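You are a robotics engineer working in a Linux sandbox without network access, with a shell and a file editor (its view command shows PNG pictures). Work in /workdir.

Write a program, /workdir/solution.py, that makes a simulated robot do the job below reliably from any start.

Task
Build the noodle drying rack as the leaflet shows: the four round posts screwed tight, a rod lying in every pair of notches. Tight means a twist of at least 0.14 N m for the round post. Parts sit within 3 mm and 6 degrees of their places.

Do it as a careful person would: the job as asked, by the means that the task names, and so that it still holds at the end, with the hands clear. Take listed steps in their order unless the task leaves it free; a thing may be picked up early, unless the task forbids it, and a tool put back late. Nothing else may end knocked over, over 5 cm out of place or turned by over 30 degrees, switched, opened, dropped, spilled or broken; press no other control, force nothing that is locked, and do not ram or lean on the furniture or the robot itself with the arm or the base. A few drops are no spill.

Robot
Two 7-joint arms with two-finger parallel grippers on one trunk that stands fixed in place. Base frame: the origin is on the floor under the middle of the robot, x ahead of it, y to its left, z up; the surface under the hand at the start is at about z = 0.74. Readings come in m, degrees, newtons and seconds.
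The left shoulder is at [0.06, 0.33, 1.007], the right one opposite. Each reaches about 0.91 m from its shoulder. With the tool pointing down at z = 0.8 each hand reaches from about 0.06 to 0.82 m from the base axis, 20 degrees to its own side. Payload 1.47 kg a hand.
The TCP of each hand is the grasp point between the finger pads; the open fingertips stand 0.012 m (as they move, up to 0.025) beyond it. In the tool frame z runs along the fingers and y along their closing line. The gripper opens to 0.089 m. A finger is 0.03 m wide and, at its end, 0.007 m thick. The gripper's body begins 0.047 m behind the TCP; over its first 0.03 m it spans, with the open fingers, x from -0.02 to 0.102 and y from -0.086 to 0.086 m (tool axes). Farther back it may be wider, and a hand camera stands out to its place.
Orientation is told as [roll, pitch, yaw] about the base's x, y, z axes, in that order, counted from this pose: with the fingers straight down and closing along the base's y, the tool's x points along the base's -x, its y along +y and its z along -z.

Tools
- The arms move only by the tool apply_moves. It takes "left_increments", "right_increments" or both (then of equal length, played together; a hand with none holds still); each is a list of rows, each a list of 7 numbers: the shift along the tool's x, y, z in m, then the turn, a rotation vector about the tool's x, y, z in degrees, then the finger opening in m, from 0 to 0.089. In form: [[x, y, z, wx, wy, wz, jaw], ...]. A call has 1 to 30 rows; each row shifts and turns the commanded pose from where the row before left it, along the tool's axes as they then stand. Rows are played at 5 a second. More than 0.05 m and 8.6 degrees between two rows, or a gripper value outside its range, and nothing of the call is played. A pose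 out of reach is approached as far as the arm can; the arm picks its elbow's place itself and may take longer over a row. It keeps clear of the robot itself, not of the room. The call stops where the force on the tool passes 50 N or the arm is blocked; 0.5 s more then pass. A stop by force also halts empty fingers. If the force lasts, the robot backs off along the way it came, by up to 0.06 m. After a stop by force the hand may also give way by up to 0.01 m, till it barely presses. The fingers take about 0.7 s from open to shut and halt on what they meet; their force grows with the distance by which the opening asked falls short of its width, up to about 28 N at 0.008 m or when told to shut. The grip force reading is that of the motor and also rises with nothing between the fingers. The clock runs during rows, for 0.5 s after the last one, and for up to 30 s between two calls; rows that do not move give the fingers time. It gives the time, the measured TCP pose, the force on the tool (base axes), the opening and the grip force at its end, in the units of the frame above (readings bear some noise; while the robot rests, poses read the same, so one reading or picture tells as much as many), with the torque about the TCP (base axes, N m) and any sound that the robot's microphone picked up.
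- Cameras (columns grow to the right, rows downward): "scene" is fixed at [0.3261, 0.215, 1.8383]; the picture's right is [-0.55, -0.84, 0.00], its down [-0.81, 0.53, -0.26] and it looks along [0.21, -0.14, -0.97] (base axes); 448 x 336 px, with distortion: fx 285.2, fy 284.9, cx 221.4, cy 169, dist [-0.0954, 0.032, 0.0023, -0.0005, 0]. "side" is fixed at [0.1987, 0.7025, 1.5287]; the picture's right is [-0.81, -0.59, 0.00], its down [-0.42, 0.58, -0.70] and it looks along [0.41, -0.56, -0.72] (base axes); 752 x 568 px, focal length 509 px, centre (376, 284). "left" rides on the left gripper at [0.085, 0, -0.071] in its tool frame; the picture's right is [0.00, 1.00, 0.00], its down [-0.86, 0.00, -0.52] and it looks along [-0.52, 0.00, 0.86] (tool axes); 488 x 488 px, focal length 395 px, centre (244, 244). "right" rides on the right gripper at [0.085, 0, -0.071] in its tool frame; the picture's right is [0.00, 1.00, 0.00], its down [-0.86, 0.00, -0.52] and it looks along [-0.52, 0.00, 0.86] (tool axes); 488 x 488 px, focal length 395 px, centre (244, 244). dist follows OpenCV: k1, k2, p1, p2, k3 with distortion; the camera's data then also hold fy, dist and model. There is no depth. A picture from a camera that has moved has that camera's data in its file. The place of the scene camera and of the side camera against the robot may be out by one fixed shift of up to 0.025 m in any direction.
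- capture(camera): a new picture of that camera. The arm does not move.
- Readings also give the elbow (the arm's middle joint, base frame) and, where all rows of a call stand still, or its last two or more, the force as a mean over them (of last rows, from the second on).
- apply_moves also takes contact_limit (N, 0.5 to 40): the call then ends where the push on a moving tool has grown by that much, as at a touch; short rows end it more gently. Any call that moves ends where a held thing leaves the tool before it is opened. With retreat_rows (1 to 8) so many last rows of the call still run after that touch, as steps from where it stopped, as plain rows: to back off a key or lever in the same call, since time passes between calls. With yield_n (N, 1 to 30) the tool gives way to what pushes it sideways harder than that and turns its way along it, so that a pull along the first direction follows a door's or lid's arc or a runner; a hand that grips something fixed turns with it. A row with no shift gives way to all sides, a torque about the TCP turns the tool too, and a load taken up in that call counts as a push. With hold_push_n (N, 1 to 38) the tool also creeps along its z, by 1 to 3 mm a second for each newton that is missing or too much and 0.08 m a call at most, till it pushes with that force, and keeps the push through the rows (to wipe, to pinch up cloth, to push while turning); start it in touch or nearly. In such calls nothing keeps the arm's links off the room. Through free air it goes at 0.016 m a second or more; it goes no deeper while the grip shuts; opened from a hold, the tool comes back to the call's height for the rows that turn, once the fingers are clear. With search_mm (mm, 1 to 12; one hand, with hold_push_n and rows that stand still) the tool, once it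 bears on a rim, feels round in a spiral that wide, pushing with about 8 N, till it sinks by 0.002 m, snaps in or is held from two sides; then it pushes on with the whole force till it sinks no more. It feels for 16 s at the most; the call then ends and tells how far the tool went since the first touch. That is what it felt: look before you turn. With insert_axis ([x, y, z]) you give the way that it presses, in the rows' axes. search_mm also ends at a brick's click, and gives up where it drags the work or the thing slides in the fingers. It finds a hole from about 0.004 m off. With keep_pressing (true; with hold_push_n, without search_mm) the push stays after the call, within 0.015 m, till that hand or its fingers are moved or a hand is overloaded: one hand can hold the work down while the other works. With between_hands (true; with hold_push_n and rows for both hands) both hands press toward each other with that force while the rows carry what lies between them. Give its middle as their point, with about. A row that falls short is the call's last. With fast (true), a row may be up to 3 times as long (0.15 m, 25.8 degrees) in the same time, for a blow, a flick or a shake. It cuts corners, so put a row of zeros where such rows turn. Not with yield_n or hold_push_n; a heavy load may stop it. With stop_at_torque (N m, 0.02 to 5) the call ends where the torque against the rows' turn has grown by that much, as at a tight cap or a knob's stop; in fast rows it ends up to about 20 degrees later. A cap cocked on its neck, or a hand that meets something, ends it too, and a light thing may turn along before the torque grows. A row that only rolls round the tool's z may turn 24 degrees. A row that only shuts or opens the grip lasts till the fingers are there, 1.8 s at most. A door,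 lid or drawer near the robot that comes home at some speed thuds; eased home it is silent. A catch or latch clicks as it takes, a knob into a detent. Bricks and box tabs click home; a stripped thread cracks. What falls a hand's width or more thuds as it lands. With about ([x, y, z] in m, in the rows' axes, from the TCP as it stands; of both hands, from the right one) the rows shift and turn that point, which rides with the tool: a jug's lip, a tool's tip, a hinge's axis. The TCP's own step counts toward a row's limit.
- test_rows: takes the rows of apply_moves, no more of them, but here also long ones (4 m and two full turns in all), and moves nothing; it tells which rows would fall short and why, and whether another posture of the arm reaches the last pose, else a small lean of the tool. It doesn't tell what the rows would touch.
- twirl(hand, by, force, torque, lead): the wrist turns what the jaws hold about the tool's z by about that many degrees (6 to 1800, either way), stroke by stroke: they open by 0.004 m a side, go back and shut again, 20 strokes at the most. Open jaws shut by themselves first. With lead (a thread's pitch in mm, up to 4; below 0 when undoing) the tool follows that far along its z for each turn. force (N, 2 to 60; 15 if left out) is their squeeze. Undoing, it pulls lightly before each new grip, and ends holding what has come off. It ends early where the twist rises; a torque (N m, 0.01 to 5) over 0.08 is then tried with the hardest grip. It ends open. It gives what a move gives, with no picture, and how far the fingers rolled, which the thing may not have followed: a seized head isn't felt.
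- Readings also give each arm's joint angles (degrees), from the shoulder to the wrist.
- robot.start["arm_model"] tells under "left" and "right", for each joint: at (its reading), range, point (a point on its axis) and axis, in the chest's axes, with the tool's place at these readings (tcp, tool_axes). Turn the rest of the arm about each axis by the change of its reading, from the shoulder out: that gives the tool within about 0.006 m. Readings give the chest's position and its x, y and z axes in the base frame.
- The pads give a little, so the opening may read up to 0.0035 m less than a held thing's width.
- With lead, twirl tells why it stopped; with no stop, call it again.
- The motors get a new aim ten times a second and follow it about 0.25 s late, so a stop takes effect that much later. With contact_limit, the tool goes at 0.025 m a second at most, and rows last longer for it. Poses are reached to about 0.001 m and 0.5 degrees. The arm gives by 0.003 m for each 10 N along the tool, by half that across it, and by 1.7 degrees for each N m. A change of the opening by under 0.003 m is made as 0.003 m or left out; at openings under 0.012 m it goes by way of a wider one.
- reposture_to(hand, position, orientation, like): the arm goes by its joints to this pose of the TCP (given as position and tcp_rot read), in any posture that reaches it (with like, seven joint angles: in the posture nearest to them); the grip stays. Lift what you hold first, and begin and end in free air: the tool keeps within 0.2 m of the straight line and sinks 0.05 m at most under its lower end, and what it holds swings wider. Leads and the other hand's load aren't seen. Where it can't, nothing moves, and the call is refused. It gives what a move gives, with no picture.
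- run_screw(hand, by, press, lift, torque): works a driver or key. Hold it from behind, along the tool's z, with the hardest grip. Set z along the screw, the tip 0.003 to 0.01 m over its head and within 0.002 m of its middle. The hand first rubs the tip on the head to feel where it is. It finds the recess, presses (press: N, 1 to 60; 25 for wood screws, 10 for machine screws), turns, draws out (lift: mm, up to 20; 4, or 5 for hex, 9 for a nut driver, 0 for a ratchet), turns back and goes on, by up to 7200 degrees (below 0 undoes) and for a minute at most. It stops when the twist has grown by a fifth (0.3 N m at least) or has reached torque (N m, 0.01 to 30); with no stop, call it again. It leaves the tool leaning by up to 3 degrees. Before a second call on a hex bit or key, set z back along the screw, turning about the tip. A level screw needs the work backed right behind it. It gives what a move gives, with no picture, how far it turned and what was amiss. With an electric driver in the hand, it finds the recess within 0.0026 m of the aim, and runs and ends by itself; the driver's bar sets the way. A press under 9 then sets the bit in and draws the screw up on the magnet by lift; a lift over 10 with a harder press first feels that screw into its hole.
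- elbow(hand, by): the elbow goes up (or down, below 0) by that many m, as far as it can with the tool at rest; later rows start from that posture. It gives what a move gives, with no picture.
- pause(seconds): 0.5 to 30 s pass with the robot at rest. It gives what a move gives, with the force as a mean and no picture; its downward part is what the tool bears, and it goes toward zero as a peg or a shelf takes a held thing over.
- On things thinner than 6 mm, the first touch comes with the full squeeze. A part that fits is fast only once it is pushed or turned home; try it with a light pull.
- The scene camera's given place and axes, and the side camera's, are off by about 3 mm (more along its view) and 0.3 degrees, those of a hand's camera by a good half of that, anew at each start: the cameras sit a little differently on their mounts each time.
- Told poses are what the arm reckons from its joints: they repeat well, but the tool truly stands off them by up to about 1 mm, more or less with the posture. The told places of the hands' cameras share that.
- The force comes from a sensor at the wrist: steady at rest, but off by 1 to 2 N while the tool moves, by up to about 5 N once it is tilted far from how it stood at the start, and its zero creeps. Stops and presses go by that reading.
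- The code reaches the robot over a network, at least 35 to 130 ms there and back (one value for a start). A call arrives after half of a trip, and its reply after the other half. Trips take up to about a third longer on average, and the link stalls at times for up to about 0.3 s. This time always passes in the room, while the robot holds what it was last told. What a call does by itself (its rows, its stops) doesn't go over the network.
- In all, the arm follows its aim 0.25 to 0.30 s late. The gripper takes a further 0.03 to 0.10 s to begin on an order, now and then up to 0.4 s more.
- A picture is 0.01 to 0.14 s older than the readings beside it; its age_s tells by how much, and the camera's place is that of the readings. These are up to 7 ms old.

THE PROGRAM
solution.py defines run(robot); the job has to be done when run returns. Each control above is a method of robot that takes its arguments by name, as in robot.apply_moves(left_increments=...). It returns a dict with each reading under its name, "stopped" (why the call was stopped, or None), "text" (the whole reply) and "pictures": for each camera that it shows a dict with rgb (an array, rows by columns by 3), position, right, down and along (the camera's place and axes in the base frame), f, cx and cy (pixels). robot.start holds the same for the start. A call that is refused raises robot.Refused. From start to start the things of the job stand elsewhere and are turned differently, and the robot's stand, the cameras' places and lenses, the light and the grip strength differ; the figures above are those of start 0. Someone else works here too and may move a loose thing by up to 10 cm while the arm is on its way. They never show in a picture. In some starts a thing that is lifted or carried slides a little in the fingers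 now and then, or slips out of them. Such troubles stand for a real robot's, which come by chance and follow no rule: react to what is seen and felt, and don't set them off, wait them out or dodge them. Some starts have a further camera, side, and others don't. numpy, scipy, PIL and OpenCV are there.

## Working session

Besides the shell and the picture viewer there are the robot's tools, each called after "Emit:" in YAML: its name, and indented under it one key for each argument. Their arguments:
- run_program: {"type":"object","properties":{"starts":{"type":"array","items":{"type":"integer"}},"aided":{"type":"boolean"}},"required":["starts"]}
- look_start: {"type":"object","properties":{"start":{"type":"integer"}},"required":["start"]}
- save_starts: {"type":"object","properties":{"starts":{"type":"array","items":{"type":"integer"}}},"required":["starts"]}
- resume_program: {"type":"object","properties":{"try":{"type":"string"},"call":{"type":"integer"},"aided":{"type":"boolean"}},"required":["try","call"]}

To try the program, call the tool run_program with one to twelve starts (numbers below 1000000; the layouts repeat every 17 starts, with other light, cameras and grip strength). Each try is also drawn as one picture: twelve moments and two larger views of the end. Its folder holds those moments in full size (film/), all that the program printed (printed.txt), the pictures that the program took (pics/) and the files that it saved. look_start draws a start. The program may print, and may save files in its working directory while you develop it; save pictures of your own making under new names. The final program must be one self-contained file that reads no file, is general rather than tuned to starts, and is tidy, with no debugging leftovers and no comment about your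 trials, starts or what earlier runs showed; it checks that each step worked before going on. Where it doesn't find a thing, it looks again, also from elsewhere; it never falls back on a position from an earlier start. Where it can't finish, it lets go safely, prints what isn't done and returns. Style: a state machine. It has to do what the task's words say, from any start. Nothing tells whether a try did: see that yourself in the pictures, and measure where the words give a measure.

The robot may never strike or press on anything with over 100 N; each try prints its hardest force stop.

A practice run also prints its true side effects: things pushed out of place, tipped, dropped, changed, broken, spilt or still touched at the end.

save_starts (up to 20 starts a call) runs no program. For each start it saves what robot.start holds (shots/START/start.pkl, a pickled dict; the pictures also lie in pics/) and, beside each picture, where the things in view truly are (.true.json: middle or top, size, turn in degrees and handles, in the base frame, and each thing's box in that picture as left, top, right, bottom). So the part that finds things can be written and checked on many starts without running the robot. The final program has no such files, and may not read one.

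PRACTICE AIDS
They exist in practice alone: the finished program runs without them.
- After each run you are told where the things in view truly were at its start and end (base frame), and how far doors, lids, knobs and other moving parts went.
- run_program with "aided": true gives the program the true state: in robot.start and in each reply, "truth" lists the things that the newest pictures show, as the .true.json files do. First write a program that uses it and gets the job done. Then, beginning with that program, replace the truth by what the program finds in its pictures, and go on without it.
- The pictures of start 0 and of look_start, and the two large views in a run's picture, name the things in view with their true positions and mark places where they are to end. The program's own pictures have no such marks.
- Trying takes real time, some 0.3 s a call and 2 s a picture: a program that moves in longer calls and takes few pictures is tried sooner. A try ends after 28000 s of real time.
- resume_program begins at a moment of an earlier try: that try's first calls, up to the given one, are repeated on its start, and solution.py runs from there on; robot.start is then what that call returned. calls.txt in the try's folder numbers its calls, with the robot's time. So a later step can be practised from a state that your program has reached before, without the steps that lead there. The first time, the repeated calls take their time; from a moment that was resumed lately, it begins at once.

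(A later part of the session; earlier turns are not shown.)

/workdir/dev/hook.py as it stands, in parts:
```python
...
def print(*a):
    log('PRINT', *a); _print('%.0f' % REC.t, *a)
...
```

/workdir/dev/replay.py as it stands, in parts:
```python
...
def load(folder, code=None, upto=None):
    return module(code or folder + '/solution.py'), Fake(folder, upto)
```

```bash
cd /workdir; dev/lg 017_start102 490 522 150 | grep -v "fit "; echo; dev/lg 017_start102 668 692 150 | grep -v "fit "; echo;  dev/lg 017_start102 752 780 150 | grep -v "fit "
```

```text
 490 990.9 CHOOSE right step 4 rod at [0.0 0.051 0.117]
 490 990.9 TIGHTEN right step 5 round post at [-0.125 -0.085 0.111]
 491 995.4 r 6 p [0.5438 -0.0727 1.0439] [-0.2 0.1 -152.1] F [-0.7 0.5 -0.4] T [-0.06 -0.1 0.02] w 0.0369 
 493 1000.3 r 20 p [0.5435 -0.0698 0.972] [-0.2 0.0 -152.1] F [-0.5 1.1 0.0] T [-0.15 -0.09 0.02] w 0.0369 cl4.0 
 494 1004.3 r 13 p [0.5431 -0.0695 0.9721] [0.2 -0.1 -55.8] F [-0.3 1.0 -0.3] T [-0.13 -0.06 0.02] w 0.0369 
 495 1005.3 r 1 p [0.5428 -0.0694 0.9722] [0.1 -0.1 -55.8] F [-1.2 0.8 -0.1] T [-0.13 -0.09 0.02] w 0.022 
 496 1008.0 r 24 p [0.5438 -0.0687 0.9715] [-0.3 -0.3 -111.7] F [-1.0 0.6 0.0] T [-0.14 -0.11 0.0] w 0.0213 st TORQUE 8
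 497 1009.0 r 1 p [0.5438 -0.0686 0.9716] [-0.3 -0.3 -111.7] F [-0.4 1.1 -0.2] T [-0.15 -0.07 0.02] w 0.0372 
 497 1009.0 FINAL_TWIST right step 5 round post at [-0.125 -0.085 0.111]
 498 1009.8 r 1 p [0.5434 -0.0696 0.9721] [-0.2 0.2 -112.2] F [-0.7 0.9 -0.3] T [-0.11 -0.1 0.01] w 0.0372 
 499 1011.2 r 4 p [0.5438 -0.0699 0.9721] [-0.2 0.2 -112.2] F [-0.4 0.8 -0.3] T [-0.1 -0.07 0.01] w 0.0372 
 500 1012.4 r 1 p [0.5437 -0.0698 0.9721] [-0.2 0.2 -111.7] F [-1.1 1.2 0.0] T [-0.13 -0.06 0.0] w 0.0213 
 501 1013.8 r 4 p [0.5437 -0.0696 0.9721] [-0.1 0.1 -114.7] F [-1.6 1.0 0.0] T [-0.01 0.0 0.12] w 0.0213 
 502 1015.2 r 4 p [0.5434 -0.0694 0.9721] [0.0 0.1 -117.8] F [-1.7 1.2 -0.2] T [0.01 0.08 0.17] w 0.0217 
 503 1016.6 r 4 p [0.5442 -0.0688 0.9719] [-0.2 0.0 -120.8] F [-1.4 0.5 -0.2] T [-0.04 -0.04 0.18] w 0.0217 
 504 1018.1 r 4 p [0.5444 -0.0693 0.972] [0.0 -0.1 -123.8] F [-1.4 1.0 -0.1] T [-0.11 -0.04 0.19] w 0.0217 
 505 1019.5 r 4 p [0.5446 -0.0699 0.9719] [-0.2 -0.2 -126.8] F [-1.9 1.1 -0.2] T [-0.01 0.02 0.17] w 0.0217 
 506 1020.9 r 4 p [0.5442 -0.0696 0.9718] [0.1 -0.1 -129.8] F [-1.4 1.3 0.0] T [0.01 0.07 0.16] w 0.022 
 507 1022.4 r 4 p [0.5446 -0.0695 0.9718] [0.1 -0.1 -133.0] F [-1.8 1.7 -0.4] T [-0.02 0.03 0.14] w 0.022 
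 508 1023.8 r 4 p [0.5449 -0.0696 0.9718] [0.1 -0.1 -136.0] F [-1.8 1.3 -0.2] T [0.03 0.06 0.12] w 0.022 
 509 1025.2 r 4 p [0.5454 -0.0695 0.9722] [-0.1 -0.1 -139.2] F [-1.6 1.2 0.0] T [-0.04 -0.07 0.09] w 0.022 
 510 1026.7 r 4 p [0.5457 -0.0697 0.9721] [-0.1 0.0 -142.0] F [-1.6 1.2 0.0] T [-0.01 0.01 0.08] w 0.0217 
 511 1028.1 r 4 p [0.5456 -0.0696 0.9721] [0.0 0.1 -144.9] F [-1.4 1.4 0.0] T [-0.05 -0.06 0.06] w 0.0217 
 512 1029.5 r 4 p [0.5455 -0.0696 0.9721] [0.0 0.2 -148.0] F [-0.5 1.7 0.2] T [-0.01 0.05 0.09] w 0.0213 
 513 1030.9 r 4 p [0.5458 -0.0703 0.9719] [-0.2 0.1 -150.9] F [-1.6 1.3 -0.3] T [-0.02 -0.03 0.14] w 0.0213 
 514 1032.3 r 4 p [0.5455 -0.0703 0.972] [0.1 0.0 -153.9] F [-0.4 1.6 -0.2] T [0.04 -0.06 0.14] w 0.0217 
 515 1033.7 r 4 p [0.5461 -0.0706 0.9719] [-0.1 -0.1 -156.6] F [-1.5 1.5 -0.1] T [-0.05 0.01 0.17] w 0.0217 
 516 1035.1 r 4 p [0.5463 -0.0708 0.972] [0.0 0.2 -160.1] F [0.0 1.5 -0.3] T [-0.02 -0.05 0.14] w 0.022 
 517 1036.1 r 1 p [0.5465 -0.0708 0.972] [0.0 0.2 -160.2] F [-0.2 0.7 -0.3] T [-0.09 -0.05 0.01] w 0.0369 
 517 1036.1 twist 0.184
 518 1037.5 r 4 p [0.546 -0.0705 1.0026] [0.0 0.2 -160.2] F [-0.3 0.7 -0.3] T [-0.09 -0.06 0.01] w 0.0369 
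 519 1038.9 r 4 p [0.5455 -0.0706 1.0476] [0.0 0.2 -160.1] F [-0.3 0.5 0.1] T [-0.06 -0.05 0.02] w 0.0369 
 519 1038.9 CHECK right step 5 round post at [-0.125 -0.085 0.111]
 520 1038.9 CHOOSE right step 5 round post at [-0.125 -0.085 0.111]
 521 1038.9 APPROACH right step 5 round post at [0.125 -0.085 0.111]
 521 1038.9 plan right [ 0.5915 -0.2508 0.8118] cost 4.9 lean [14.969 0.9788] [ 8.5581 11.9464] grip [-0.02 0. 0.0904] detour False
 522 1042.4 r 11 p [0.5877 -0.2517 0.9112] [0.5 15.1 -175.6] F [-0.4 0.8 -0.1] T [-0.11 -0.08 -0.02] w 0.0369 

 668 1470.8 r 1 p [0.3517 0.164 0.9722] [0.1 0.0 -64.8] F [-0.1 0.0 -1.0] T [0.02 -0.02 0.02] w 0.0372 
 669 1472.2 r 4 p [0.3516 0.164 0.972] [0.1 0.0 -64.8] F [-0.2 0.1 -1.0] T [0.01 -0.04 0.02] w 0.0372 
 670 1473.4 r 1 p [0.351 0.164 0.9722] [0.1 0.0 -64.7] F [-1.9 -0.2 -0.4] T [0.0 0.03 0.03] w 0.0213 
 671 1474.8 r 4 p [0.3515 0.1631 0.9723] [-0.2 0.2 -67.2] F [-2.8 0.0 -0.7] T [0.04 0.03 0.11] w 0.0213 
 672 1476.2 r 4 p [0.3513 0.1635 0.9722] [0.0 0.2 -70.3] F [-3.1 -0.6 0.8] T [-0.09 0.1 0.11] w 0.0213 
 673 1477.6 r 4 p [0.3513 0.1635 0.9723] [-0.1 0.0 -73.6] F [-3.0 0.4 1.3] T [-0.09 0.11 0.1] w 0.0213 
 674 1479.0 r 4 p [0.3515 0.1641 0.9722] [-0.3 0.0 -76.3] F [-3.9 -0.9 1.2] T [-0.05 0.09 0.14] w 0.0217 
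 675 1480.4 r 4 p [0.3514 0.1641 0.9723] [0.0 0.0 -79.7] F [-4.9 -0.6 1.6] T [-0.1 0.2 0.13] w 0.0217 
 676 1481.8 r 4 p [0.3516 0.1642 0.9724] [-0.3 0.1 -82.3] F [-4.5 -0.7 1.4] T [0.06 0.08 0.17] w 0.0217 
 677 1483.2 r 4 p [0.3512 0.1635 0.9725] [0.0 0.1 -85.7] F [-4.8 -0.9 1.3] T [0.01 0.26 0.15] w 0.0217 
 678 1484.8 r 4 p [0.3512 0.1636 0.9726] [0.0 0.1 -88.7] F [-5.1 -0.8 2.6] T [-0.07 0.23 0.13] w 0.0217 
 679 1486.2 r 4 p [0.3511 0.1638 0.9725] [0.1 -0.2 -91.5] F [-5.6 -0.9 2.7] T [-0.04 0.17 0.15] w 0.022 
 680 1487.6 r 4 p [0.3513 0.1638 0.9726] [-0.2 0.2 -94.5] F [-6.4 -0.8 3.1] T [0.01 0.26 0.15] w 0.022 
 681 1489.0 r 4 p [0.3515 0.1637 0.9727] [-0.2 -0.1 -97.5] F [-7.1 -0.9 3.2] T [-0.03 0.18 0.15] w 0.022 
 682 1490.4 r 4 p [0.3522 0.1645 0.9728] [0.0 0.1 -100.8] F [-7.2 -1.1 3.1] T [-0.03 0.24 0.13] w 0.022 
 683 1491.8 r 4 p [0.3525 0.1644 0.9729] [0.0 0.0 -103.5] F [-7.4 -0.9 4.0] T [-0.01 0.3 0.11] w 0.022 
 684 1493.2 r 4 p [0.3524 0.1639 0.9732] [0.0 -0.1 -106.9] F [-6.8 -0.3 4.1] T [-0.06 0.24 0.09] w 0.0217 
 685 1494.6 r 4 p [0.3527 0.1639 0.9733] [0.0 0.1 -109.8] F [-7.0 -0.8 3.6] T [0.07 0.24 0.08] w 0.0217 
 686 1496.0 r 4 p [0.3532 0.1632 0.973] [-0.1 0.0 -112.6] F [-7.1 0.0 5.3] T [0.01 0.29 0.1] w 0.0213 
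 687 1497.8 r 1 p [0.3531 0.1631 0.973] [-0.2 -0.1 -112.7] F [0.1 0.6 -1.0] T [-0.06 0.01 0.03] w 0.0372 
 687 1497.8 twist 0.162
 688 1499.3 r 4 p [0.3566 0.1619 0.9995] [0.3 -0.1 -113.1] F [-0.3 0.3 -1.0] T [-0.02 -0.05 0.02] w 0.0372 
 689 1500.1 r 1 p [0.3532 0.1631 1.0021] [-0.2 0.0 -112.6] F [0.0 0.4 -0.6] T [-0.04 0.0 0.02] w 0.0372 
 690 1501.5 r 4 p [0.353 0.1629 1.0473] [-0.2 0.0 -112.6] F [0.4 -0.1 -1.4] T [0.04 0.04 0.02] w 0.0372 
 690 1501.5 CHECK right step 5 round post at [0.125 0.085 0.111]
 691 1501.5 CHOOSE right step 5 round post at [0.125 0.085 0.111]
 692 1501.5 APPROACH right step 5 round post at [-0.125 0.085 0.111]
 692 1501.5 plan right [ 0.5916 -0.3709 0.8118] cost 3.4 lean [-0.0286 -0.319 ] [-0.227 -0.226] grip [0.0004 0. 0.093 ] detour False

 752 1718.2 r 1 p [0.3738 -0.0855 0.9725] [0.0 -0.3 -46.2] F [-0.7 -0.6 -1.1] T [0.09 0.03 0.05] w 0.0217 
 753 1720.7 r 24 p [0.3736 -0.0857 0.9725] [-0.3 -0.1 -89.7] F [-1.1 -0.1 -1.0] T [-0.01 0.04 -0.07] w 0.0213 st TORQUE 6
 754 1721.7 r 1 p [0.3736 -0.0857 0.9725] [-0.3 -0.1 -89.2] F [0.1 -0.4 -1.4] T [0.1 0.03 0.03] w 0.0372 
 754 1721.7 FINAL_TWIST right step 5 round post at [-0.125 0.085 0.111]
 755 1722.5 r 1 p [0.3737 -0.0856 0.9721] [-0.1 0.1 -86.0] F [0.1 -0.4 -0.7] T [0.08 0.04 0.04] w 0.0372 
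 756 1724.0 r 4 p [0.3738 -0.0855 0.9722] [-0.2 0.1 -86.0] F [0.1 -0.7 -1.1] T [0.14 0.03 0.03] w 0.0372 
 757 1725.4 r 1 p [0.3735 -0.0855 0.9722] [-0.2 0.1 -86.0] F [-0.9 -0.6 -1.1] T [0.11 0.06 0.05] w 0.0217 
 758 1726.8 r 4 p [0.3736 -0.0861 0.9723] [-0.1 -0.2 -89.2] F [-2.9 -0.4 -0.6] T [0.07 0.11 0.1] w 0.0213 
 759 1728.2 r 4 p [0.3736 -0.0853 0.9723] [-0.1 0.0 -92.1] F [-5.0 -1.1 2.0] T [0.0 0.14 0.14] w 0.0213 
 760 1729.6 r 4 p [0.3736 -0.0857 0.9724] [-0.3 0.0 -95.2] F [-3.8 -0.7 1.3] T [0.06 0.14 0.14] w 0.0217 
 761 1731.0 r 4 p [0.3736 -0.0854 0.9724] [-0.1 -0.1 -98.3] F [-5.1 -1.3 1.8] T [0.1 0.16 0.13] w 0.0217 
 762 1732.4 r 4 p [0.3738 -0.0855 0.9726] [-0.3 -0.2 -101.0] F [-5.2 -1.2 2.6] T [0.15 0.14 0.14] w 0.0217 
 763 1733.8 r 4 p [0.374 -0.086 0.9728] [-0.1 0.1 -104.1] F [-4.9 -0.9 2.2] T [0.15 0.27 0.19] w 0.0217 
 764 1735.2 r 4 p [0.3741 -0.0853 0.9728] [-0.1 0.0 -107.2] F [-7.6 -1.2 4.2] T [0.02 0.2 0.18] w 0.0217 
 765 1736.6 r 4 p [0.3741 -0.0858 0.9727] [-0.1 0.1 -110.4] F [-7.2 -1.5 4.1] T [0.05 0.26 0.15] w 0.0217 
 766 1738.0 r 4 p [0.3742 -0.0862 0.9726] [0.1 -0.2 -113.2] F [-5.7 -0.7 3.3] T [0.1 0.3 0.1] w 0.022 
 767 1739.4 r 4 p [0.3745 -0.0856 0.9725] [-0.1 0.2 -116.1] F [-7.3 -0.8 4.2] T [0.0 0.19 0.13] w 0.022 
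 768 1740.8 r 4 p [0.3746 -0.0858 0.9724] [0.2 0.0 -119.4] F [-5.8 -0.4 3.1] T [0.14 0.24 0.1] w 0.022 
 769 1742.2 r 4 p [0.3747 -0.0859 0.9721] [0.0 0.3 -122.3] F [-5.6 -0.4 3.9] T [0.08 0.25 0.09] w 0.022 
 770 1743.7 r 4 p [0.3749 -0.0859 0.9719] [0.1 0.2 -125.7] F [-4.7 -0.3 3.2] T [0.14 0.24 0.08] w 0.0217 
 771 1745.1 r 4 p [0.3755 -0.0863 0.9721] [-0.1 0.1 -128.3] F [-5.5 -0.3 3.5] T [0.14 0.28 0.06] w 0.0217 
 772 1746.5 r 4 p [0.3756 -0.0861 0.9718] [-0.2 0.1 -131.5] F [-4.2 -0.4 2.3] T [0.11 0.16 0.09] w 0.0213 
 773 1747.9 r 4 p [0.3758 -0.0858 0.9717] [-0.1 0.0 -134.2] F [-3.4 -0.3 1.2] T [0.15 0.18 0.1] w 0.0213 
 774 1749.3 r 1 p [0.3758 -0.0859 0.9717] [-0.1 0.0 -134.2] F [0.3 -0.6 -1.1] T [0.12 0.06 0.03] w 0.0372 
 774 1749.3 twist 0.167
 775 1750.7 r 4 p [0.376 -0.0859 1.0003] [0.4 0.1 -134.7] F [0.4 -0.5 -1.5] T [0.11 0.07 0.02] w 0.0372 
 776 1752.2 r 4 p [0.3762 -0.0865 1.0457] [0.4 0.1 -134.7] F [0.4 -0.3 -1.2] T [0.09 0.07 0.03] w 0.0372 
 776 1752.2 CHECK right step 5 round post at [-0.125 0.085 0.111]
 777 1752.2 CHOOSE right step 5 round post at [-0.125 0.085 0.111]
 777 1752.2 INSPECT right step 5 round post at [-0.125 0.085 0.111]
 778 1754.4 r 7 p [0.3155 -0.0364 1.21] [0.2 28.2 -156.6] F [0.2 -0.1 -1.6] T [0.11 -0.07 0.03] w 0.0887 
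 780 1755.9 r 4 p [0.3173 0.0891 1.2095] [-0.3 27.8 -152.1] F [0.1 -0.8 -0.9] T [0.18 -0.03 0.08] w 0.0887 
```

```bash
cd /workdir; dev/lg 017_start107 515 550 150 | grep -v "fit "; python3 - <<'E'
import pickle
for s in ('016_start0','017_start102','017_start103','017_start107','017_start111'):
    first,calls=pickle.load(open(f'runs/{s}/calls.pkl','rb'))
    out=[]
    for i,(n,k,r) in enumerate(calls):
        if n=='apply_moves' and not isinstance(r,str):
            h='left' if 'left_increments' in k else 'right'
            j=k[h+'_increments'][-1][6]
            if j in (0.0,0.019) and abs(r[h+'_width']-0.0215)<0.002: out.append((h,j,r[h+'_grip_force'],r[h+'_width']))
    import numpy as np
    for h in ('left','right'):
        for j in (0.0,0.019):
            v=[o[2:] for o in out if o[0]==h and o[1]==j]
            if v: print(s,h,j,len(v),np.percentile(v,[5,50,95],axis=0).T.round(4).tolist())
E
```

```text
 515 1133.7 r 25 p [0.4537 -0.1671 0.9721] [0.2 0.2 -61.5] F [-0.4 0.3 0.2] T [-0.06 -0.05 -0.01] w 0.0369 
 516 1135.5 r 1 p [0.4538 -0.1671 0.9722] [0.2 0.2 -61.5] F [-0.4 0.4 0.3] T [-0.05 -0.04 0.01] w 0.0217 
 517 1139.2 r 24 p [0.4536 -0.167 0.9719] [0.2 0.1 -147.0] F [-0.4 0.7 0.2] T [-0.01 -0.03 -0.05] w 0.0217 st TORQUE 12
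 518 1140.2 r 1 p [0.4536 -0.167 0.9719] [0.2 0.1 -147.0] F [-0.5 0.4 0.0] T [-0.05 -0.07 0.0] w 0.0365 
 518 1140.2 FINAL_TWIST right step 5 round post at [-0.125 0.085 0.111]
 519 1141.0 r 1 p [0.4536 -0.167 0.9719] [0.2 0.1 -149.5] F [-0.5 0.3 0.2] T [-0.04 -0.06 0.01] w 0.0365 
 520 1142.5 r 4 p [0.4536 -0.167 0.9719] [0.2 0.1 -149.4] F [-0.4 0.4 0.0] T [-0.07 -0.05 0.0] w 0.0365 
 521 1143.5 r 1 p [0.4536 -0.167 0.972] [0.2 0.1 -149.4] F [-0.6 0.6 0.2] T [-0.06 -0.05 0.01] w 0.0217 
 522 1145.0 r 4 p [0.4535 -0.1669 0.972] [0.2 0.1 -152.6] F [-0.4 0.4 0.2] T [-0.05 -0.03 0.07] w 0.0217 
 523 1146.4 r 4 p [0.4535 -0.1672 0.972] [0.0 0.1 -155.5] F [-0.5 -0.2 0.3] T [-0.18 -0.1 0.08] w 0.0217 
 524 1147.8 r 4 p [0.4536 -0.167 0.972] [0.0 0.0 -158.5] F [-1.0 0.5 0.2] T [-0.03 -0.04 0.15] w 0.0217 
 525 1149.3 r 4 p [0.4537 -0.1671 0.9721] [0.0 0.0 -161.7] F [-2.7 0.9 0.4] T [0.0 -0.05 0.12] w 0.0217 
 526 1150.7 r 4 p [0.4541 -0.1668 0.9724] [0.1 -0.2 -164.8] F [-3.3 0.5 0.7] T [-0.09 -0.03 0.14] w 0.0217 
 527 1152.2 r 4 p [0.4538 -0.1667 0.9722] [0.1 -0.1 -167.6] F [-2.2 0.3 2.3] T [-0.05 -0.09 0.14] w 0.0217 
 528 1153.6 r 4 p [0.454 -0.1667 0.9721] [0.1 -0.2 -170.4] F [-4.4 0.8 3.4] T [-0.04 -0.05 0.16] w 0.0217 
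 529 1155.1 r 4 p [0.4545 -0.1668 0.9724] [0.1 -0.3 -173.8] F [-4.0 0.8 3.2] T [-0.04 -0.04 0.15] w 0.022 
 530 1156.5 r 4 p [0.4544 -0.1666 0.9723] [0.1 0.0 -176.7] F [-3.6 0.1 3.2] T [-0.09 0.0 0.16] w 0.022 
 531 1158.0 r 4 p [0.4547 -0.1673 0.9722] [0.0 0.1 -179.8] F [-1.9 0.9 2.8] T [-0.03 -0.06 0.12] w 0.022 
 532 1159.4 r 4 p [0.4552 -0.1675 0.9721] [0.0 0.1 177.1] F [0.1 0.4 2.7] T [-0.06 -0.07 0.11] w 0.022 
 533 1160.9 r 4 p [0.455 -0.1665 0.9718] [0.1 0.2 174.2] F [0.1 -0.3 2.7] T [-0.07 -0.08 0.11] w 0.022 
 534 1162.3 r 4 p [0.4547 -0.1666 0.9717] [-0.1 0.1 171.4] F [-1.0 -0.2 3.2] T [-0.1 -0.1 0.1] w 0.0217 
 535 1163.8 r 4 p [0.4547 -0.1666 0.9717] [0.0 0.1 168.3] F [-0.5 0.0 3.0] T [-0.12 -0.07 0.1] w 0.0217 
 536 1165.2 r 4 p [0.4551 -0.1674 0.9717] [-0.2 -0.2 165.4] F [-0.1 0.3 0.7] T [-0.08 -0.09 0.13] w 0.0213 
 537 1166.7 r 4 p [0.455 -0.1675 0.9717] [-0.1 -0.1 162.3] F [-0.5 0.3 0.1] T [-0.09 -0.06 0.14] w 0.0213 
 538 1167.7 r 1 p [0.455 -0.1675 0.9717] [-0.1 -0.1 161.8] F [-0.5 0.3 0.1] T [-0.04 -0.07 0.01] w 0.0372 
 538 1167.7 twist 0.166
 539 1169.2 r 4 p [0.4553 -0.1668 1.0019] [-0.1 -0.1 161.8] F [-0.5 0.3 -0.2] T [-0.04 -0.07 0.0] w 0.0372 
 540 1170.6 r 4 p [0.4545 -0.167 1.0466] [-0.1 -0.1 161.8] F [-0.4 0.3 0.0] T [-0.04 -0.05 0.0] w 0.0372 
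 540 1170.6 CHECK right step 5 round post at [-0.125 0.085 0.111]
 541 1170.6 CHOOSE right step 5 round post at [-0.125 0.085 0.111]
 541 1170.6 INSPECT right step 5 round post at [-0.125 0.085 0.111]
 542 1173.2 r 9 p [0.4153 -0.1249 1.2105] [0.0 27.8 -165.6] F [-0.8 0.3 -0.3] T [-0.03 -0.12 -0.04] w 0.0883 
 544 1175.0 r 4 p [0.4174 -0.0017 1.2101] [-0.1 28.0 -159.6] F [-0.3 0.3 -0.1] T [-0.03 -0.04 -0.02] w 0.0883 
 546 1176.8 r 4 p [0.5445 0.001 1.21] [0.3 28.1 -163.1] F [-0.5 0.1 -0.3] T [-0.01 -0.07 -0.03] w 0.0883 
 548 1178.5 r 4 p [0.5423 -0.1233 1.2108] [-0.1 27.9 -168.9] F [-0.8 0.2 0.0] T [-0.03 -0.08 -0.01] w 0.0883 
 549 1178.5 PRINT step 4 rod at [0.0 0.051 0.117]: out of place
 549 1178.5 PRINT step 4 rod at [0.0 0.017 0.117]: out of place
 549 1178.5 PRINT step 4 rod at [0.0 -0.051 0.117]: out of place
 549 1178.5 CHOOSE right step 5 round post at [-0.125 0.085 0.111]
 550 1178.5 APPROACH right step 4 rod at [0.0 -0.051 0.117]
 550 1178.5 plan right [ 0.5998 -0.0595 0.8828] cost 0.8 lean [-0. -0.] [0.0284 0.3258] grip [0. 0. 0.014] detour False
016_start0 right 0.0 65 [[27.5, 27.9, 28.3], [0.0213, 0.022, 0.022]]
016_start0 right 0.019 16 [[17.35, 17.9, 18.525], [0.0213, 0.0217, 0.022]]
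017_start102 right 0.0 123 [[19.3, 19.9, 20.4], [0.0213, 0.022, 0.022]]
017_start102 right 0.019 98 [[3.485, 4.4, 5.915], [0.0213, 0.0217, 0.022]]
017_start103 right 0.0 90 [[27.5, 27.9, 28.4], [0.0212, 0.022, 0.022]]
017_start103 right 0.019 104 [[17.015, 17.9, 18.485], [0.0212, 0.0216, 0.022]]
017_start107 right 0.0 101 [[26.5, 26.9, 27.3], [0.0213, 0.0217, 0.022]]
017_start107 right 0.019 76 [[15.6, 16.2, 17.8], [0.0213, 0.0217, 0.022]]
017_start111 right 0.0 100 [[27.4, 27.85, 28.2], [0.0213, 0.022, 0.022]]
017_start111 right 0.019 96 [[17.3, 17.9, 18.5], [0.0213, 0.0217, 0.022]]
```

```bash
cd /workdir; dev/lg 017_start102 905 917 150 | grep "fit \|PRINT\|INSPECT" | grep -v "d \[-\?0\.[01]\? \+-\?0\.[01]\? \+-\?0\.[01]\?\]"; dev/lg 017_start103 790 880 170 | grep -v "d \[-\?0\.[01]\? \+-\?0\.[01]\? \+-\?0\.[01]\?\]" | grep -v "fit \|searched\|found" | tail -60; ls runs/017_start102/pics | tail -5
```

```text
 907 1987.1 fit rod 1 views 1 score 0.72 147 at [0.3962 0.0406 0.994 ] d [-0.7 0.6 0.1] [0.2 0. 0.3]
 907 1987.1 INSPECT left step 7 rod at [0.0 0.051 0.228]
 915 1994.8 fit base 21 views 4 score 0.59 10141 at [0.4469 0.0452 0.753 ] d [0.1 0.2 0.1] [0. 0. 0.]
 915 1994.8 fit rod 1 views 4 score 0.61 767 at [0.3963 0.0408 0.994 ] d [-0.3 1. 0.2] [-0.1 -0. 0.1]
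 915 1994.8 fit rod 1 views 4 score 0.63 759 at [0.4302 0.0438 0.994 ] d [-0.3 0.6 0.5] [-0.1 -0. -0. ]
 915 1994.8 fit rod 1 views 4 score 0.62 677 at [0.4641 0.0469 0.994 ] d [-0.1 1.3 0.1] [ 0.1 0. -0. ]
 915 1994.8 fit rod 1 views 4 score 0.59 662 at [0.4979 0.0499 0.994 ] d [-0.2 1.3 -0.5] [ 0.4 0. -0.1]
 915 1994.8 fit rod 1 views 4 score 0.59 662 at [0.4977 0.0512 0.9935] d [ 0. 0. -0.] [0. 0. 0.]
 915 1994.8 fit rod 1 views 4 score 0.59 662 at [0.4977 0.0512 0.9935] d [ 0. -0. 0.] [0. 0. 0.]
 915 1994.8 fit rod 1 views 4 score 0.59 662 at [0.4977 0.0512 0.9935] d [ 0. -0. -0.] [0. 0. 0.]
 915 1994.8 fit rod 1 views 4 score 0.65 505 at [0.3966 0.0432 0.8834] d [0.1 0.1 0.7] [ 0.4 0. -0.1]
 915 1994.8 fit rod 1 views 4 score 0.65 503 at [0.3968 0.0432 0.8842] d [ 0. -0.2 0. ] [ 0.2 0. -0. ]
 915 1994.8 fit rod 1 views 4 score 0.65 503 at [0.3968 0.0432 0.8842] d [ 0. -0.1 0. ] [ 0.1 0. -0. ]
 915 1994.8 fit rod 1 views 4 score 0.62 665 at [0.4305 0.0463 0.8833] d [ 0.2 0.1 -0.3] [-0. -0. -0.1]
 915 1994.8 fit rod 1 views 4 score 0.62 665 at [0.4306 0.0464 0.883 ] d [ 0. -0. -0.] [-0. -0. -0.]
 915 1994.8 fit rod 1 views 4 score 0.66 330 at [0.4647 0.0457 0.8835] d [-0.4 -1. -3.7] [-0.2 -0. 0. ]
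 915 1994.8 fit rod 1 views 4 score 0.67 330 at [0.4642 0.0448 0.8799] d [ 0. -0.3 -0.4] [-0. 0. -0.]
 915 1994.8 PRINT step 4 rod at [0.0 -0.017 0.117]: not seen there
 915 1994.8 fit rod 1 views 4 score 0.74 218 at [0.4983 0.0487 0.8835] d [ 0.4 -0.3 0.9] [-0. -0. 0.3]
 915 1994.8 fit rod 1 views 4 score 0.73 224 at [0.4987 0.0485 0.8844] d [ 0. -0. 0.] [-0. 0. 0.]
 915 1994.8 PRINT step 4 rod at [0.0 -0.051 0.117]: not seen there
 798 1620.5 l 15 p [0.4632 0.4068 1.0864] [0.4 28.0 -175.0] F [-0.2 -0.1 -1.1] T [-0.02 -0.1 0.04] w 0.0888 
 800 1622.5 l 6 p [0.6728 0.407 1.0886] [-0.1 28.0 -176.5] F [-0.3 -0.1 0.2] T [-0.05 -0.06 0.01] w 0.0888 
 802 1624.7 l 6 p [0.6711 0.2136 1.0857] [-0.1 27.8 175.0] F [-0.3 0.4 -0.8] T [-0.11 -0.09 0.01] w 0.0888 
 804 1626.8 l 6 p [0.4626 0.2165 1.0865] [-0.4 28.3 172.2] F [-0.4 -0.2 -0.4] T [-0.03 -0.09 0.05] w 0.0888 
 806 1628.8 l 6 p [0.4637 0.0232 1.0872] [0.2 27.7 162.3] F [-0.1 0.1 -0.4] T [-0.07 -0.07 0.03] w 0.0888 
 808 1630.8 l 6 p [0.6728 0.0195 1.0886] [0.1 27.8 166.8] F [0.0 -0.6 -0.1] T [0.02 -0.03 0.06] w 0.0888 
 810 1635.6 l 16 p [0.3616 0.47 1.1088] [5.4 14.5 -159.6] F [-0.2 0.0 -0.9] T [-0.02 -0.07 0.03] w 0.0888 
 811 1637.9 r 4 p [0.4627 -0.5025 1.087] [-0.3 28.0 168.7] F [0.8 0.1 -0.6] T [0.0 0.06 -0.03] w 0.0884 
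 813 1639.9 r 6 p [0.6722 -0.5039 1.0873] [-0.1 28.2 172.2] F [0.8 0.4 -0.2] T [-0.05 0.07 -0.05] w 0.0884 
 815 1641.9 r 6 p [0.6712 -0.3108 1.0874] [0.2 27.9 -179.0] F [0.5 0.5 -0.4] T [-0.04 0.03 -0.04] w 0.0884 
 817 1644.0 r 6 p [0.4615 -0.3114 1.0874] [-0.1 28.0 -178.7] F [0.8 0.2 -0.7] T [-0.01 0.04 -0.02] w 0.0884 
 819 1646.0 r 6 p [0.4628 -0.1192 1.0871] [0.3 27.6 -166.8] F [0.5 0.2 -0.5] T [0.0 0.02 0.0] w 0.0884 
 821 1648.8 r 6 p [0.6717 -0.1162 1.0884] [-0.3 28.3 -170.9] F [0.7 0.6 -0.2] T [-0.05 0.07 -0.04] w 0.0884 
 823 1653.3 r 7 p [0.4879 -0.1004 1.2117] [0.0 28.0 -166.6] F [0.7 0.3 -0.5] T [-0.01 0.04 -0.01] w 0.0884 
 825 1654.9 r 4 p [0.4881 0.0234 1.2134] [0.3 28.2 -160.7] F [1.0 0.5 -0.4] T [-0.03 0.08 0.0] w 0.0884 
 827 1656.5 r 4 p [0.6148 0.0261 1.2134] [-0.2 28.1 -164.1] F [0.9 0.5 -0.2] T [-0.04 0.07 -0.01] w 0.0884 
 829 1658.4 r 4 p [0.6153 -0.0984 1.2125] [0.3 28.0 -168.9] F [0.8 0.2 -0.3] T [-0.02 0.07 -0.01] w 0.0884 
 830 1658.4 SHIFT_BASE right step 7 rod at [0.0 -0.017 0.228]
 830 1658.4 CHOOSE right step 7 rod at [0.0 -0.017 0.228]
 830 1658.4 INSPECT right step 7 rod at [0.0 -0.017 0.228]
 831 1664.8 r 4 p [0.4874 -0.1002 1.213] [0.2 27.9 -166.4] F [1.0 0.3 -0.6] T [-0.03 0.08 0.0] w 0.0884 
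 833 1666.4 r 4 p [0.4884 0.0243 1.2132] [0.1 28.0 -160.9] F [0.7 0.1 -0.1] T [0.01 0.08 0.02] w 0.0884 
 835 1668.9 r 4 p [0.6159 0.0263 1.2134] [0.0 28.0 -164.1] F [0.8 0.3 -0.8] T [-0.01 0.04 0.0] w 0.0884 
 837 1671.3 r 4 p [0.615 -0.0983 1.2126] [-0.1 28.0 -168.8] F [0.6 0.4 -0.6] T [-0.02 0.02 -0.02] w 0.0884 
 838 1671.3 PRINT step 4 rod at [0.0 -0.051 0.117]: not seen there
 838 1671.3 SURVEY right step 7 rod at [0.0 -0.017 0.228]
 839 1677.4 r 11 p [0.489 -0.4167 1.086] [-0.2 27.9 174.5] F [0.6 0.5 -0.5] T [-0.06 0.04 -0.05] w 0.0884 
 841 1679.6 r 7 p [0.701 -0.4195 1.0879] [0.1 27.9 176.2] F [0.7 0.1 -0.4] T [-0.01 0.04 -0.02] w 0.0884 
 843 1681.6 r 6 p [0.6998 -0.2242 1.0873] [0.0 28.1 -175.9] F [0.9 0.4 -0.5] T [-0.04 0.07 -0.03] w 0.0884 
 845 1683.6 r 6 p [0.4893 -0.2259 1.0858] [0.4 28.2 -173.3] F [1.2 0.3 -1.1] T [-0.01 0.09 -0.01] w 0.0884 
 847 1685.6 r 6 p [0.4914 -0.0336 1.0882] [-0.2 27.7 -163.5] F [0.8 0.0 -0.8] T [0.03 0.04 0.02] w 0.0884 
 849 1688.3 r 6 p [0.7008 -0.0298 1.0903] [0.0 27.9 -167.5] F [0.7 0.5 -0.7] T [-0.04 0.03 -0.02] w 0.0884 
 851 1692.4 r 16 p [0.3599 -0.4714 1.1092] [-5.4 14.3 159.4] F [1.0 -0.1 -0.5] T [0.0 0.11 0.0] w 0.0884 
 852 1694.9 l 4 p [0.4894 0.492 1.0871] [-0.1 27.9 -170.0] F [-0.4 0.3 -0.8] T [-0.08 -0.11 0.01] w 0.0888 
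 854 1697.2 l 7 p [0.6991 0.495 1.0863] [0.2 27.9 -172.7] F [-0.2 0.2 -1.3] T [-0.06 -0.11 0.02] w 0.0888 
 856 1699.4 l 6 p [0.6989 0.2998 1.0872] [0.0 28.1 178.8] F [-0.1 -0.2 -0.7] T [-0.03 -0.07 0.05] w 0.0888 
 858 1702.3 l 6 p [0.4907 0.3003 1.0878] [0.0 27.9 177.9] F [-0.2 0.2 -0.7] T [-0.07 -0.08 0.02] w 0.0888 
 860 1704.3 l 6 p [0.4911 0.108 1.0868] [-0.3 27.7 166.9] F [-0.1 0.0 -0.4] T [-0.07 -0.06 0.04] w 0.0888 
 862 1706.4 l 6 p [0.7002 0.1058 1.0883] [0.1 28.2 170.3] F [0.0 0.6 -1.0] T [-0.14 -0.08 -0.01] w 0.0888 
 864 1710.5 l 9 p [0.4888 -0.076 1.2125] [0.1 28.3 159.6] F [-0.1 -0.1 -0.9] T [-0.06 -0.08 0.05] w 0.0888 
 866 1712.1 l 4 p [0.4873 0.048 1.2121] [0.2 28.2 163.6] F [-0.6 0.2 -0.9] T [-0.08 -0.14 0.03] w 0.0888 
 868 1714.6 l 4 p [0.6159 0.0471 1.2118] [-0.3 27.9 166.5] F [-0.2 0.0 -0.7] T [-0.07 -0.09 0.03] w 0.0888 
 870 1716.2 l 4 p [0.6111 -0.0228 1.2116] [0.0 27.9 164.4] F [0.1 -0.1 -0.8] T [-0.05 -0.07 0.04] w 0.0888 
 871 1717.1 l 4 p [0.6108 -0.0236 1.211] [-0.1 27.9 164.4] F [0.0 0.1 -0.9] T [-0.08 -0.07 0.02] w 0.0888 
 871 1717.1 PRINT stopped while trying to look over the table and find the parts: the arm fell short
 871 1717.1 RECOVER left step 7 rod at [0.0 -0.017 0.228]
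 872 1718.1 l 2 p [0.6108 -0.0235 1.211] [-0.1 27.9 164.4] F [0.1 0.0 -0.9] T [-0.07 -0.06 0.03] w 0.0888 
 873 1719.0 l 6 p [0.6112 -0.0236 1.2121] [-0.1 27.9 164.4] F [0.0 0.2 -0.9] T [-0.09 -0.08 0.02] w 0.0888 
 874 1720.2 l 6 p [0.6044 -0.0187 1.2266] [0.1 28.0 164.4] F [-0.2 0.0 -1.1] T [-0.08 -0.11 0.03] w 0.0888 
 874 1720.2 PRINT stopped while trying to get clear after a move was stopped: the arm fell short
 874 1720.2 RECOVER left step 7 rod at [0.0 -0.017 0.228]
 875 1721.3 l 2 p [0.6046 -0.0186 1.2264] [0.1 28.0 164.4] F [-0.1 0.1 -1.1] T [-0.08 -0.1 0.03] w 0.0888 
 876 1722.1 l 6 p [0.6044 -0.0186 1.2274] [0.1 28.0 164.4] F [-0.1 0.1 -1.0] T [-0.09 -0.1 0.02] w 0.0888 
 877 1723.4 l 6 p [0.5913 -0.0077 1.2534] [0.7 28.2 164.6] F [0.1 0.1 -0.6] T [-0.08 -0.05 0.02] w 0.0888 
 877 1723.4 PRINT stopped while trying to get clear after a move was stopped: the arm fell short
 877 1723.4 RECOVER left step 7 rod at [0.0 -0.017 0.228]
 878 1724.5 l 2 p [0.5913 -0.0078 1.2532] [0.7 28.2 164.6] F [-0.1 0.0 -0.6] T [-0.07 -0.06 0.03] w 0.0888 
 879 1725.3 l 6 p [0.5911 -0.0075 1.2547] [0.7 28.2 164.6] F [0.1 0.0 -0.6] T [-0.07 -0.03 0.03] w 0.0888 
 880 1727.3 l 6 p [0.5443 0.0234 1.3212] [0.7 28.7 164.6] F [-0.4 0.2 -1.0] T [-0.1 -0.14 0.03] w 0.0888 
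 880 1727.3 SURVEY left step 7 rod at [0.0 -0.017 0.228]
994_right.png
996_right.json
996_right.png
998_right.json
998_right.png
```

```bash
cd /workdir; python3 - <<'E'
import pickle, numpy as np
first,calls=pickle.load(open('runs/017_start103/calls.pkl','rb'))
print({k:[ (j['range']) for j in v['joints']] if 'joints' in v else v for k,v in first['arm_model'].items()})
for i in (864,866,868,870,871,874,877,880):
    n,k,r=calls[i-1]
    print(i,n,r['left_position'],r['left_joint angles'],r['left_elbow'], r['stopped'])
print(calls[869][2]['text'])
first,calls=pickle.load(open('runs/017_start107/calls.pkl','rb'))
for i in range(684,696):
    n,k,r=calls[i-1]
    print(i,n,r if isinstance(r,str) else (r['right_position'],r['right_tcp_rot'],r['right_joint angles'], r['stopped']), str(k)[:200])
E
```

```text
{'left': {'at': [42.78, -16.21, -5.73, 112.74, -1.61, 83.4, -142.49], 'range': [[-175.0, 175.0], [-116.0, 118.0], [-175.0, 175.0], [-3.0, 181.0], [-175.0, 175.0], [-95.0, 178.0], [-175.0, 175.0]], 'point': [[0.06, 0.33, 0.0], [0.06, 0.33, 0.0], [0.0, 0.3856, 0.2814], [0.0403, 0.3553, 0.2959], [0.3188, 0.1447, 0.3335], [0.3188, 0.1447, 0.3335], [0.3791, 0.0985, 0.2365]], 'axis': [[0.0, 0.0, -1.0], [0.6792, 0.7339, 0.0], [0.2049, -0.1896, -0.9602], [0.6055, 0.7954, -0.0279], [-0.7885, 0.6043, 0.1149], [0.6083, 0.7937, 0.0001], [-0.0001, -0.0001, 1.0]], 'slides': [False, False, False, False, False, False, False], 'tcp': [0.3791, 0.0985, 0.0867], 'tool_axes': [[-1.0, -0.0008, -0.0001], [-0.0008, 1.0, 0.0001], [0.0001, 0.0001, -1.0]]}, 'right': {'at': [72.68, -52.15, -38.44, 125.51, -29.75, 98.36, -138.11], 'range': [[-175.0, 175.0], [-116.0, 118.0], [-175.0, 175.0], [-3.0, 181.0], [-175.0, 175.0], [-95.0, 178.0], [-175.0, 175.0]], 'point': [[0.06, -0.33, 0.0], [0.06, -0.33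, 0.0], [-0.0089, -0.5509, 0.1798], [0.0298, -0.5365, 0.2122], [0.3003, -0.3455, 0.3292], [0.3003, -0.3455, 0.3292], [0.3569, -0.2946, 0.2323]], 'axis': [[0.0, 0.0, 1.0], [-0.9546, 0.2978, 0.0], [-0.2351, -0.7539, 0.6135], [-0.6341, 0.5974, 0.491], [0.7362, 0.6605, 0.1472], [-0.6678, 0.7443, 0.0003], [0.0012, 0.0014, -1.0]], 'slides': [False, False, False, False, False, False, False], 'tcp': [0.3571, -0.2944, 0.0825], 'tool_axes': [[-1.0, -0.0001, -0.0012], [-0.0001, 1.0, 0.0014], [0.0012, 0.0014, -1.0]]}}
864 apply_moves [0.4888, -0.076, 1.2125] [110.2, 14.6, -74.2, 80.1, 5.4, 68.7, 18.8] [0.0773, 0.2298, 1.2868] None
866 apply_moves [0.4873, 0.048, 1.2121] [112.5, -25.2, -55.6, 96.6, -39.0, 76.1, 41.3] [0.1369, 0.4041, 1.285] None
868 apply_moves [0.6159, 0.0471, 1.2118] [159.0, -25.4, -106.8, 70.0, -39.7, 77.5, 32.3] [0.2079, 0.3331, 1.2651] None
870 apply_moves [0.6111, -0.0228, 1.2116] [175.5, -43.0, -91.8, 55.8, -66.9, 92.2, 39.7] [0.2649, 0.293, 1.22] None
871 apply_moves [0.6108, -0.0236, 1.211] [175.5, -43.0, -91.8, 56.0, -66.9, 92.1, 39.9] [0.2649, 0.293, 1.22] None
874 apply_moves [0.6044, -0.0187, 1.2266] [175.8, -40.4, -94.1, 54.5, -63.6, 92.4, 38.5] [0.256, 0.292, 1.228] None
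877 apply_moves [0.5913, -0.0077, 1.2534] [175.3, -38.2, -92.8, 52.3, -62.1, 94.9, 37.2] [0.2469, 0.293, 1.236] None
880 apply_moves [0.5443, 0.0234, 1.3212] [175.5, -30.5, -93.3, 45.6, -56.9, 102.2, 33.5] [0.2151, 0.2901, 1.258] None
time_s: 1716.2
left_position: [0.6111, -0.0228, 1.2116]
left_tcp_rot: [0.0, 27.9, 164.4]
left_ft_force: [0.1, -0.1, -0.8]
left_ft_torque: [-0.05, -0.07, 0.04]
left_width: 0.0888
left_grip_force: 0.1
left_joint angles: [175.5, -43.0, -91.8, 55.8, -66.9, 92.2, 39.7]
left_elbow: [0.2649, 0.293, 1.22]
left hand out of reach, approached as far as the arm can: row 3 (row 3: joint 1 at its end (1 is at the shoulder); short by 0.02 m and 1.0 degrees)
right_position: [0.3607, -0.4707, 1.1093]
right_tcp_rot: [-5.2, 14.4, 159.4]
right_ft_force: [0.8, 0.4, -0.8]
right_ft_torque: [-0.05, 0.09, -0.01]
right_width: 0.0884
right_grip_force: 0.1
right_joint angles: [-1.9, -42.4, -18.4, 131.7, -8.2, 74.5, 3.9]
right_elbow: [-0.1007, -0.3409, 1.2568]
left joints allow a turn about the tool's z of: [210.0, -130.0]
chest position: [0.0, 0.0001, 1.0069]
chest axes: [[1.0, 0.0, 0.0], [0.0, 1.0, 0.0], [0.0, 0.0, 1.0]]
684 apply_moves ([0.3617, -0.4704, 1.1124], [-4.8, 13.8, 159.6], [-22.1, -38.9, -5.1, 130.7, 3.2, 74.9, -7.1], None) {'left_increments': [[0.0019, 0.0, 0.0142, -0.0, 0.0, 0.5, 0.0], [0.0019, 0.0, 0.0141, -0.0, 0.1, 0.6, 0.0], [0.0019, -0.0, 0.0142, -0.0, -0.0, 0.5, 0.0], [0.0019, -0.0, 0.0142, -0.0, 0.0, 0.6, 0.0], Traceback (most recent call last):
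  File "<stdin>", line 11, in <module>
KeyError: 'right_position'
```

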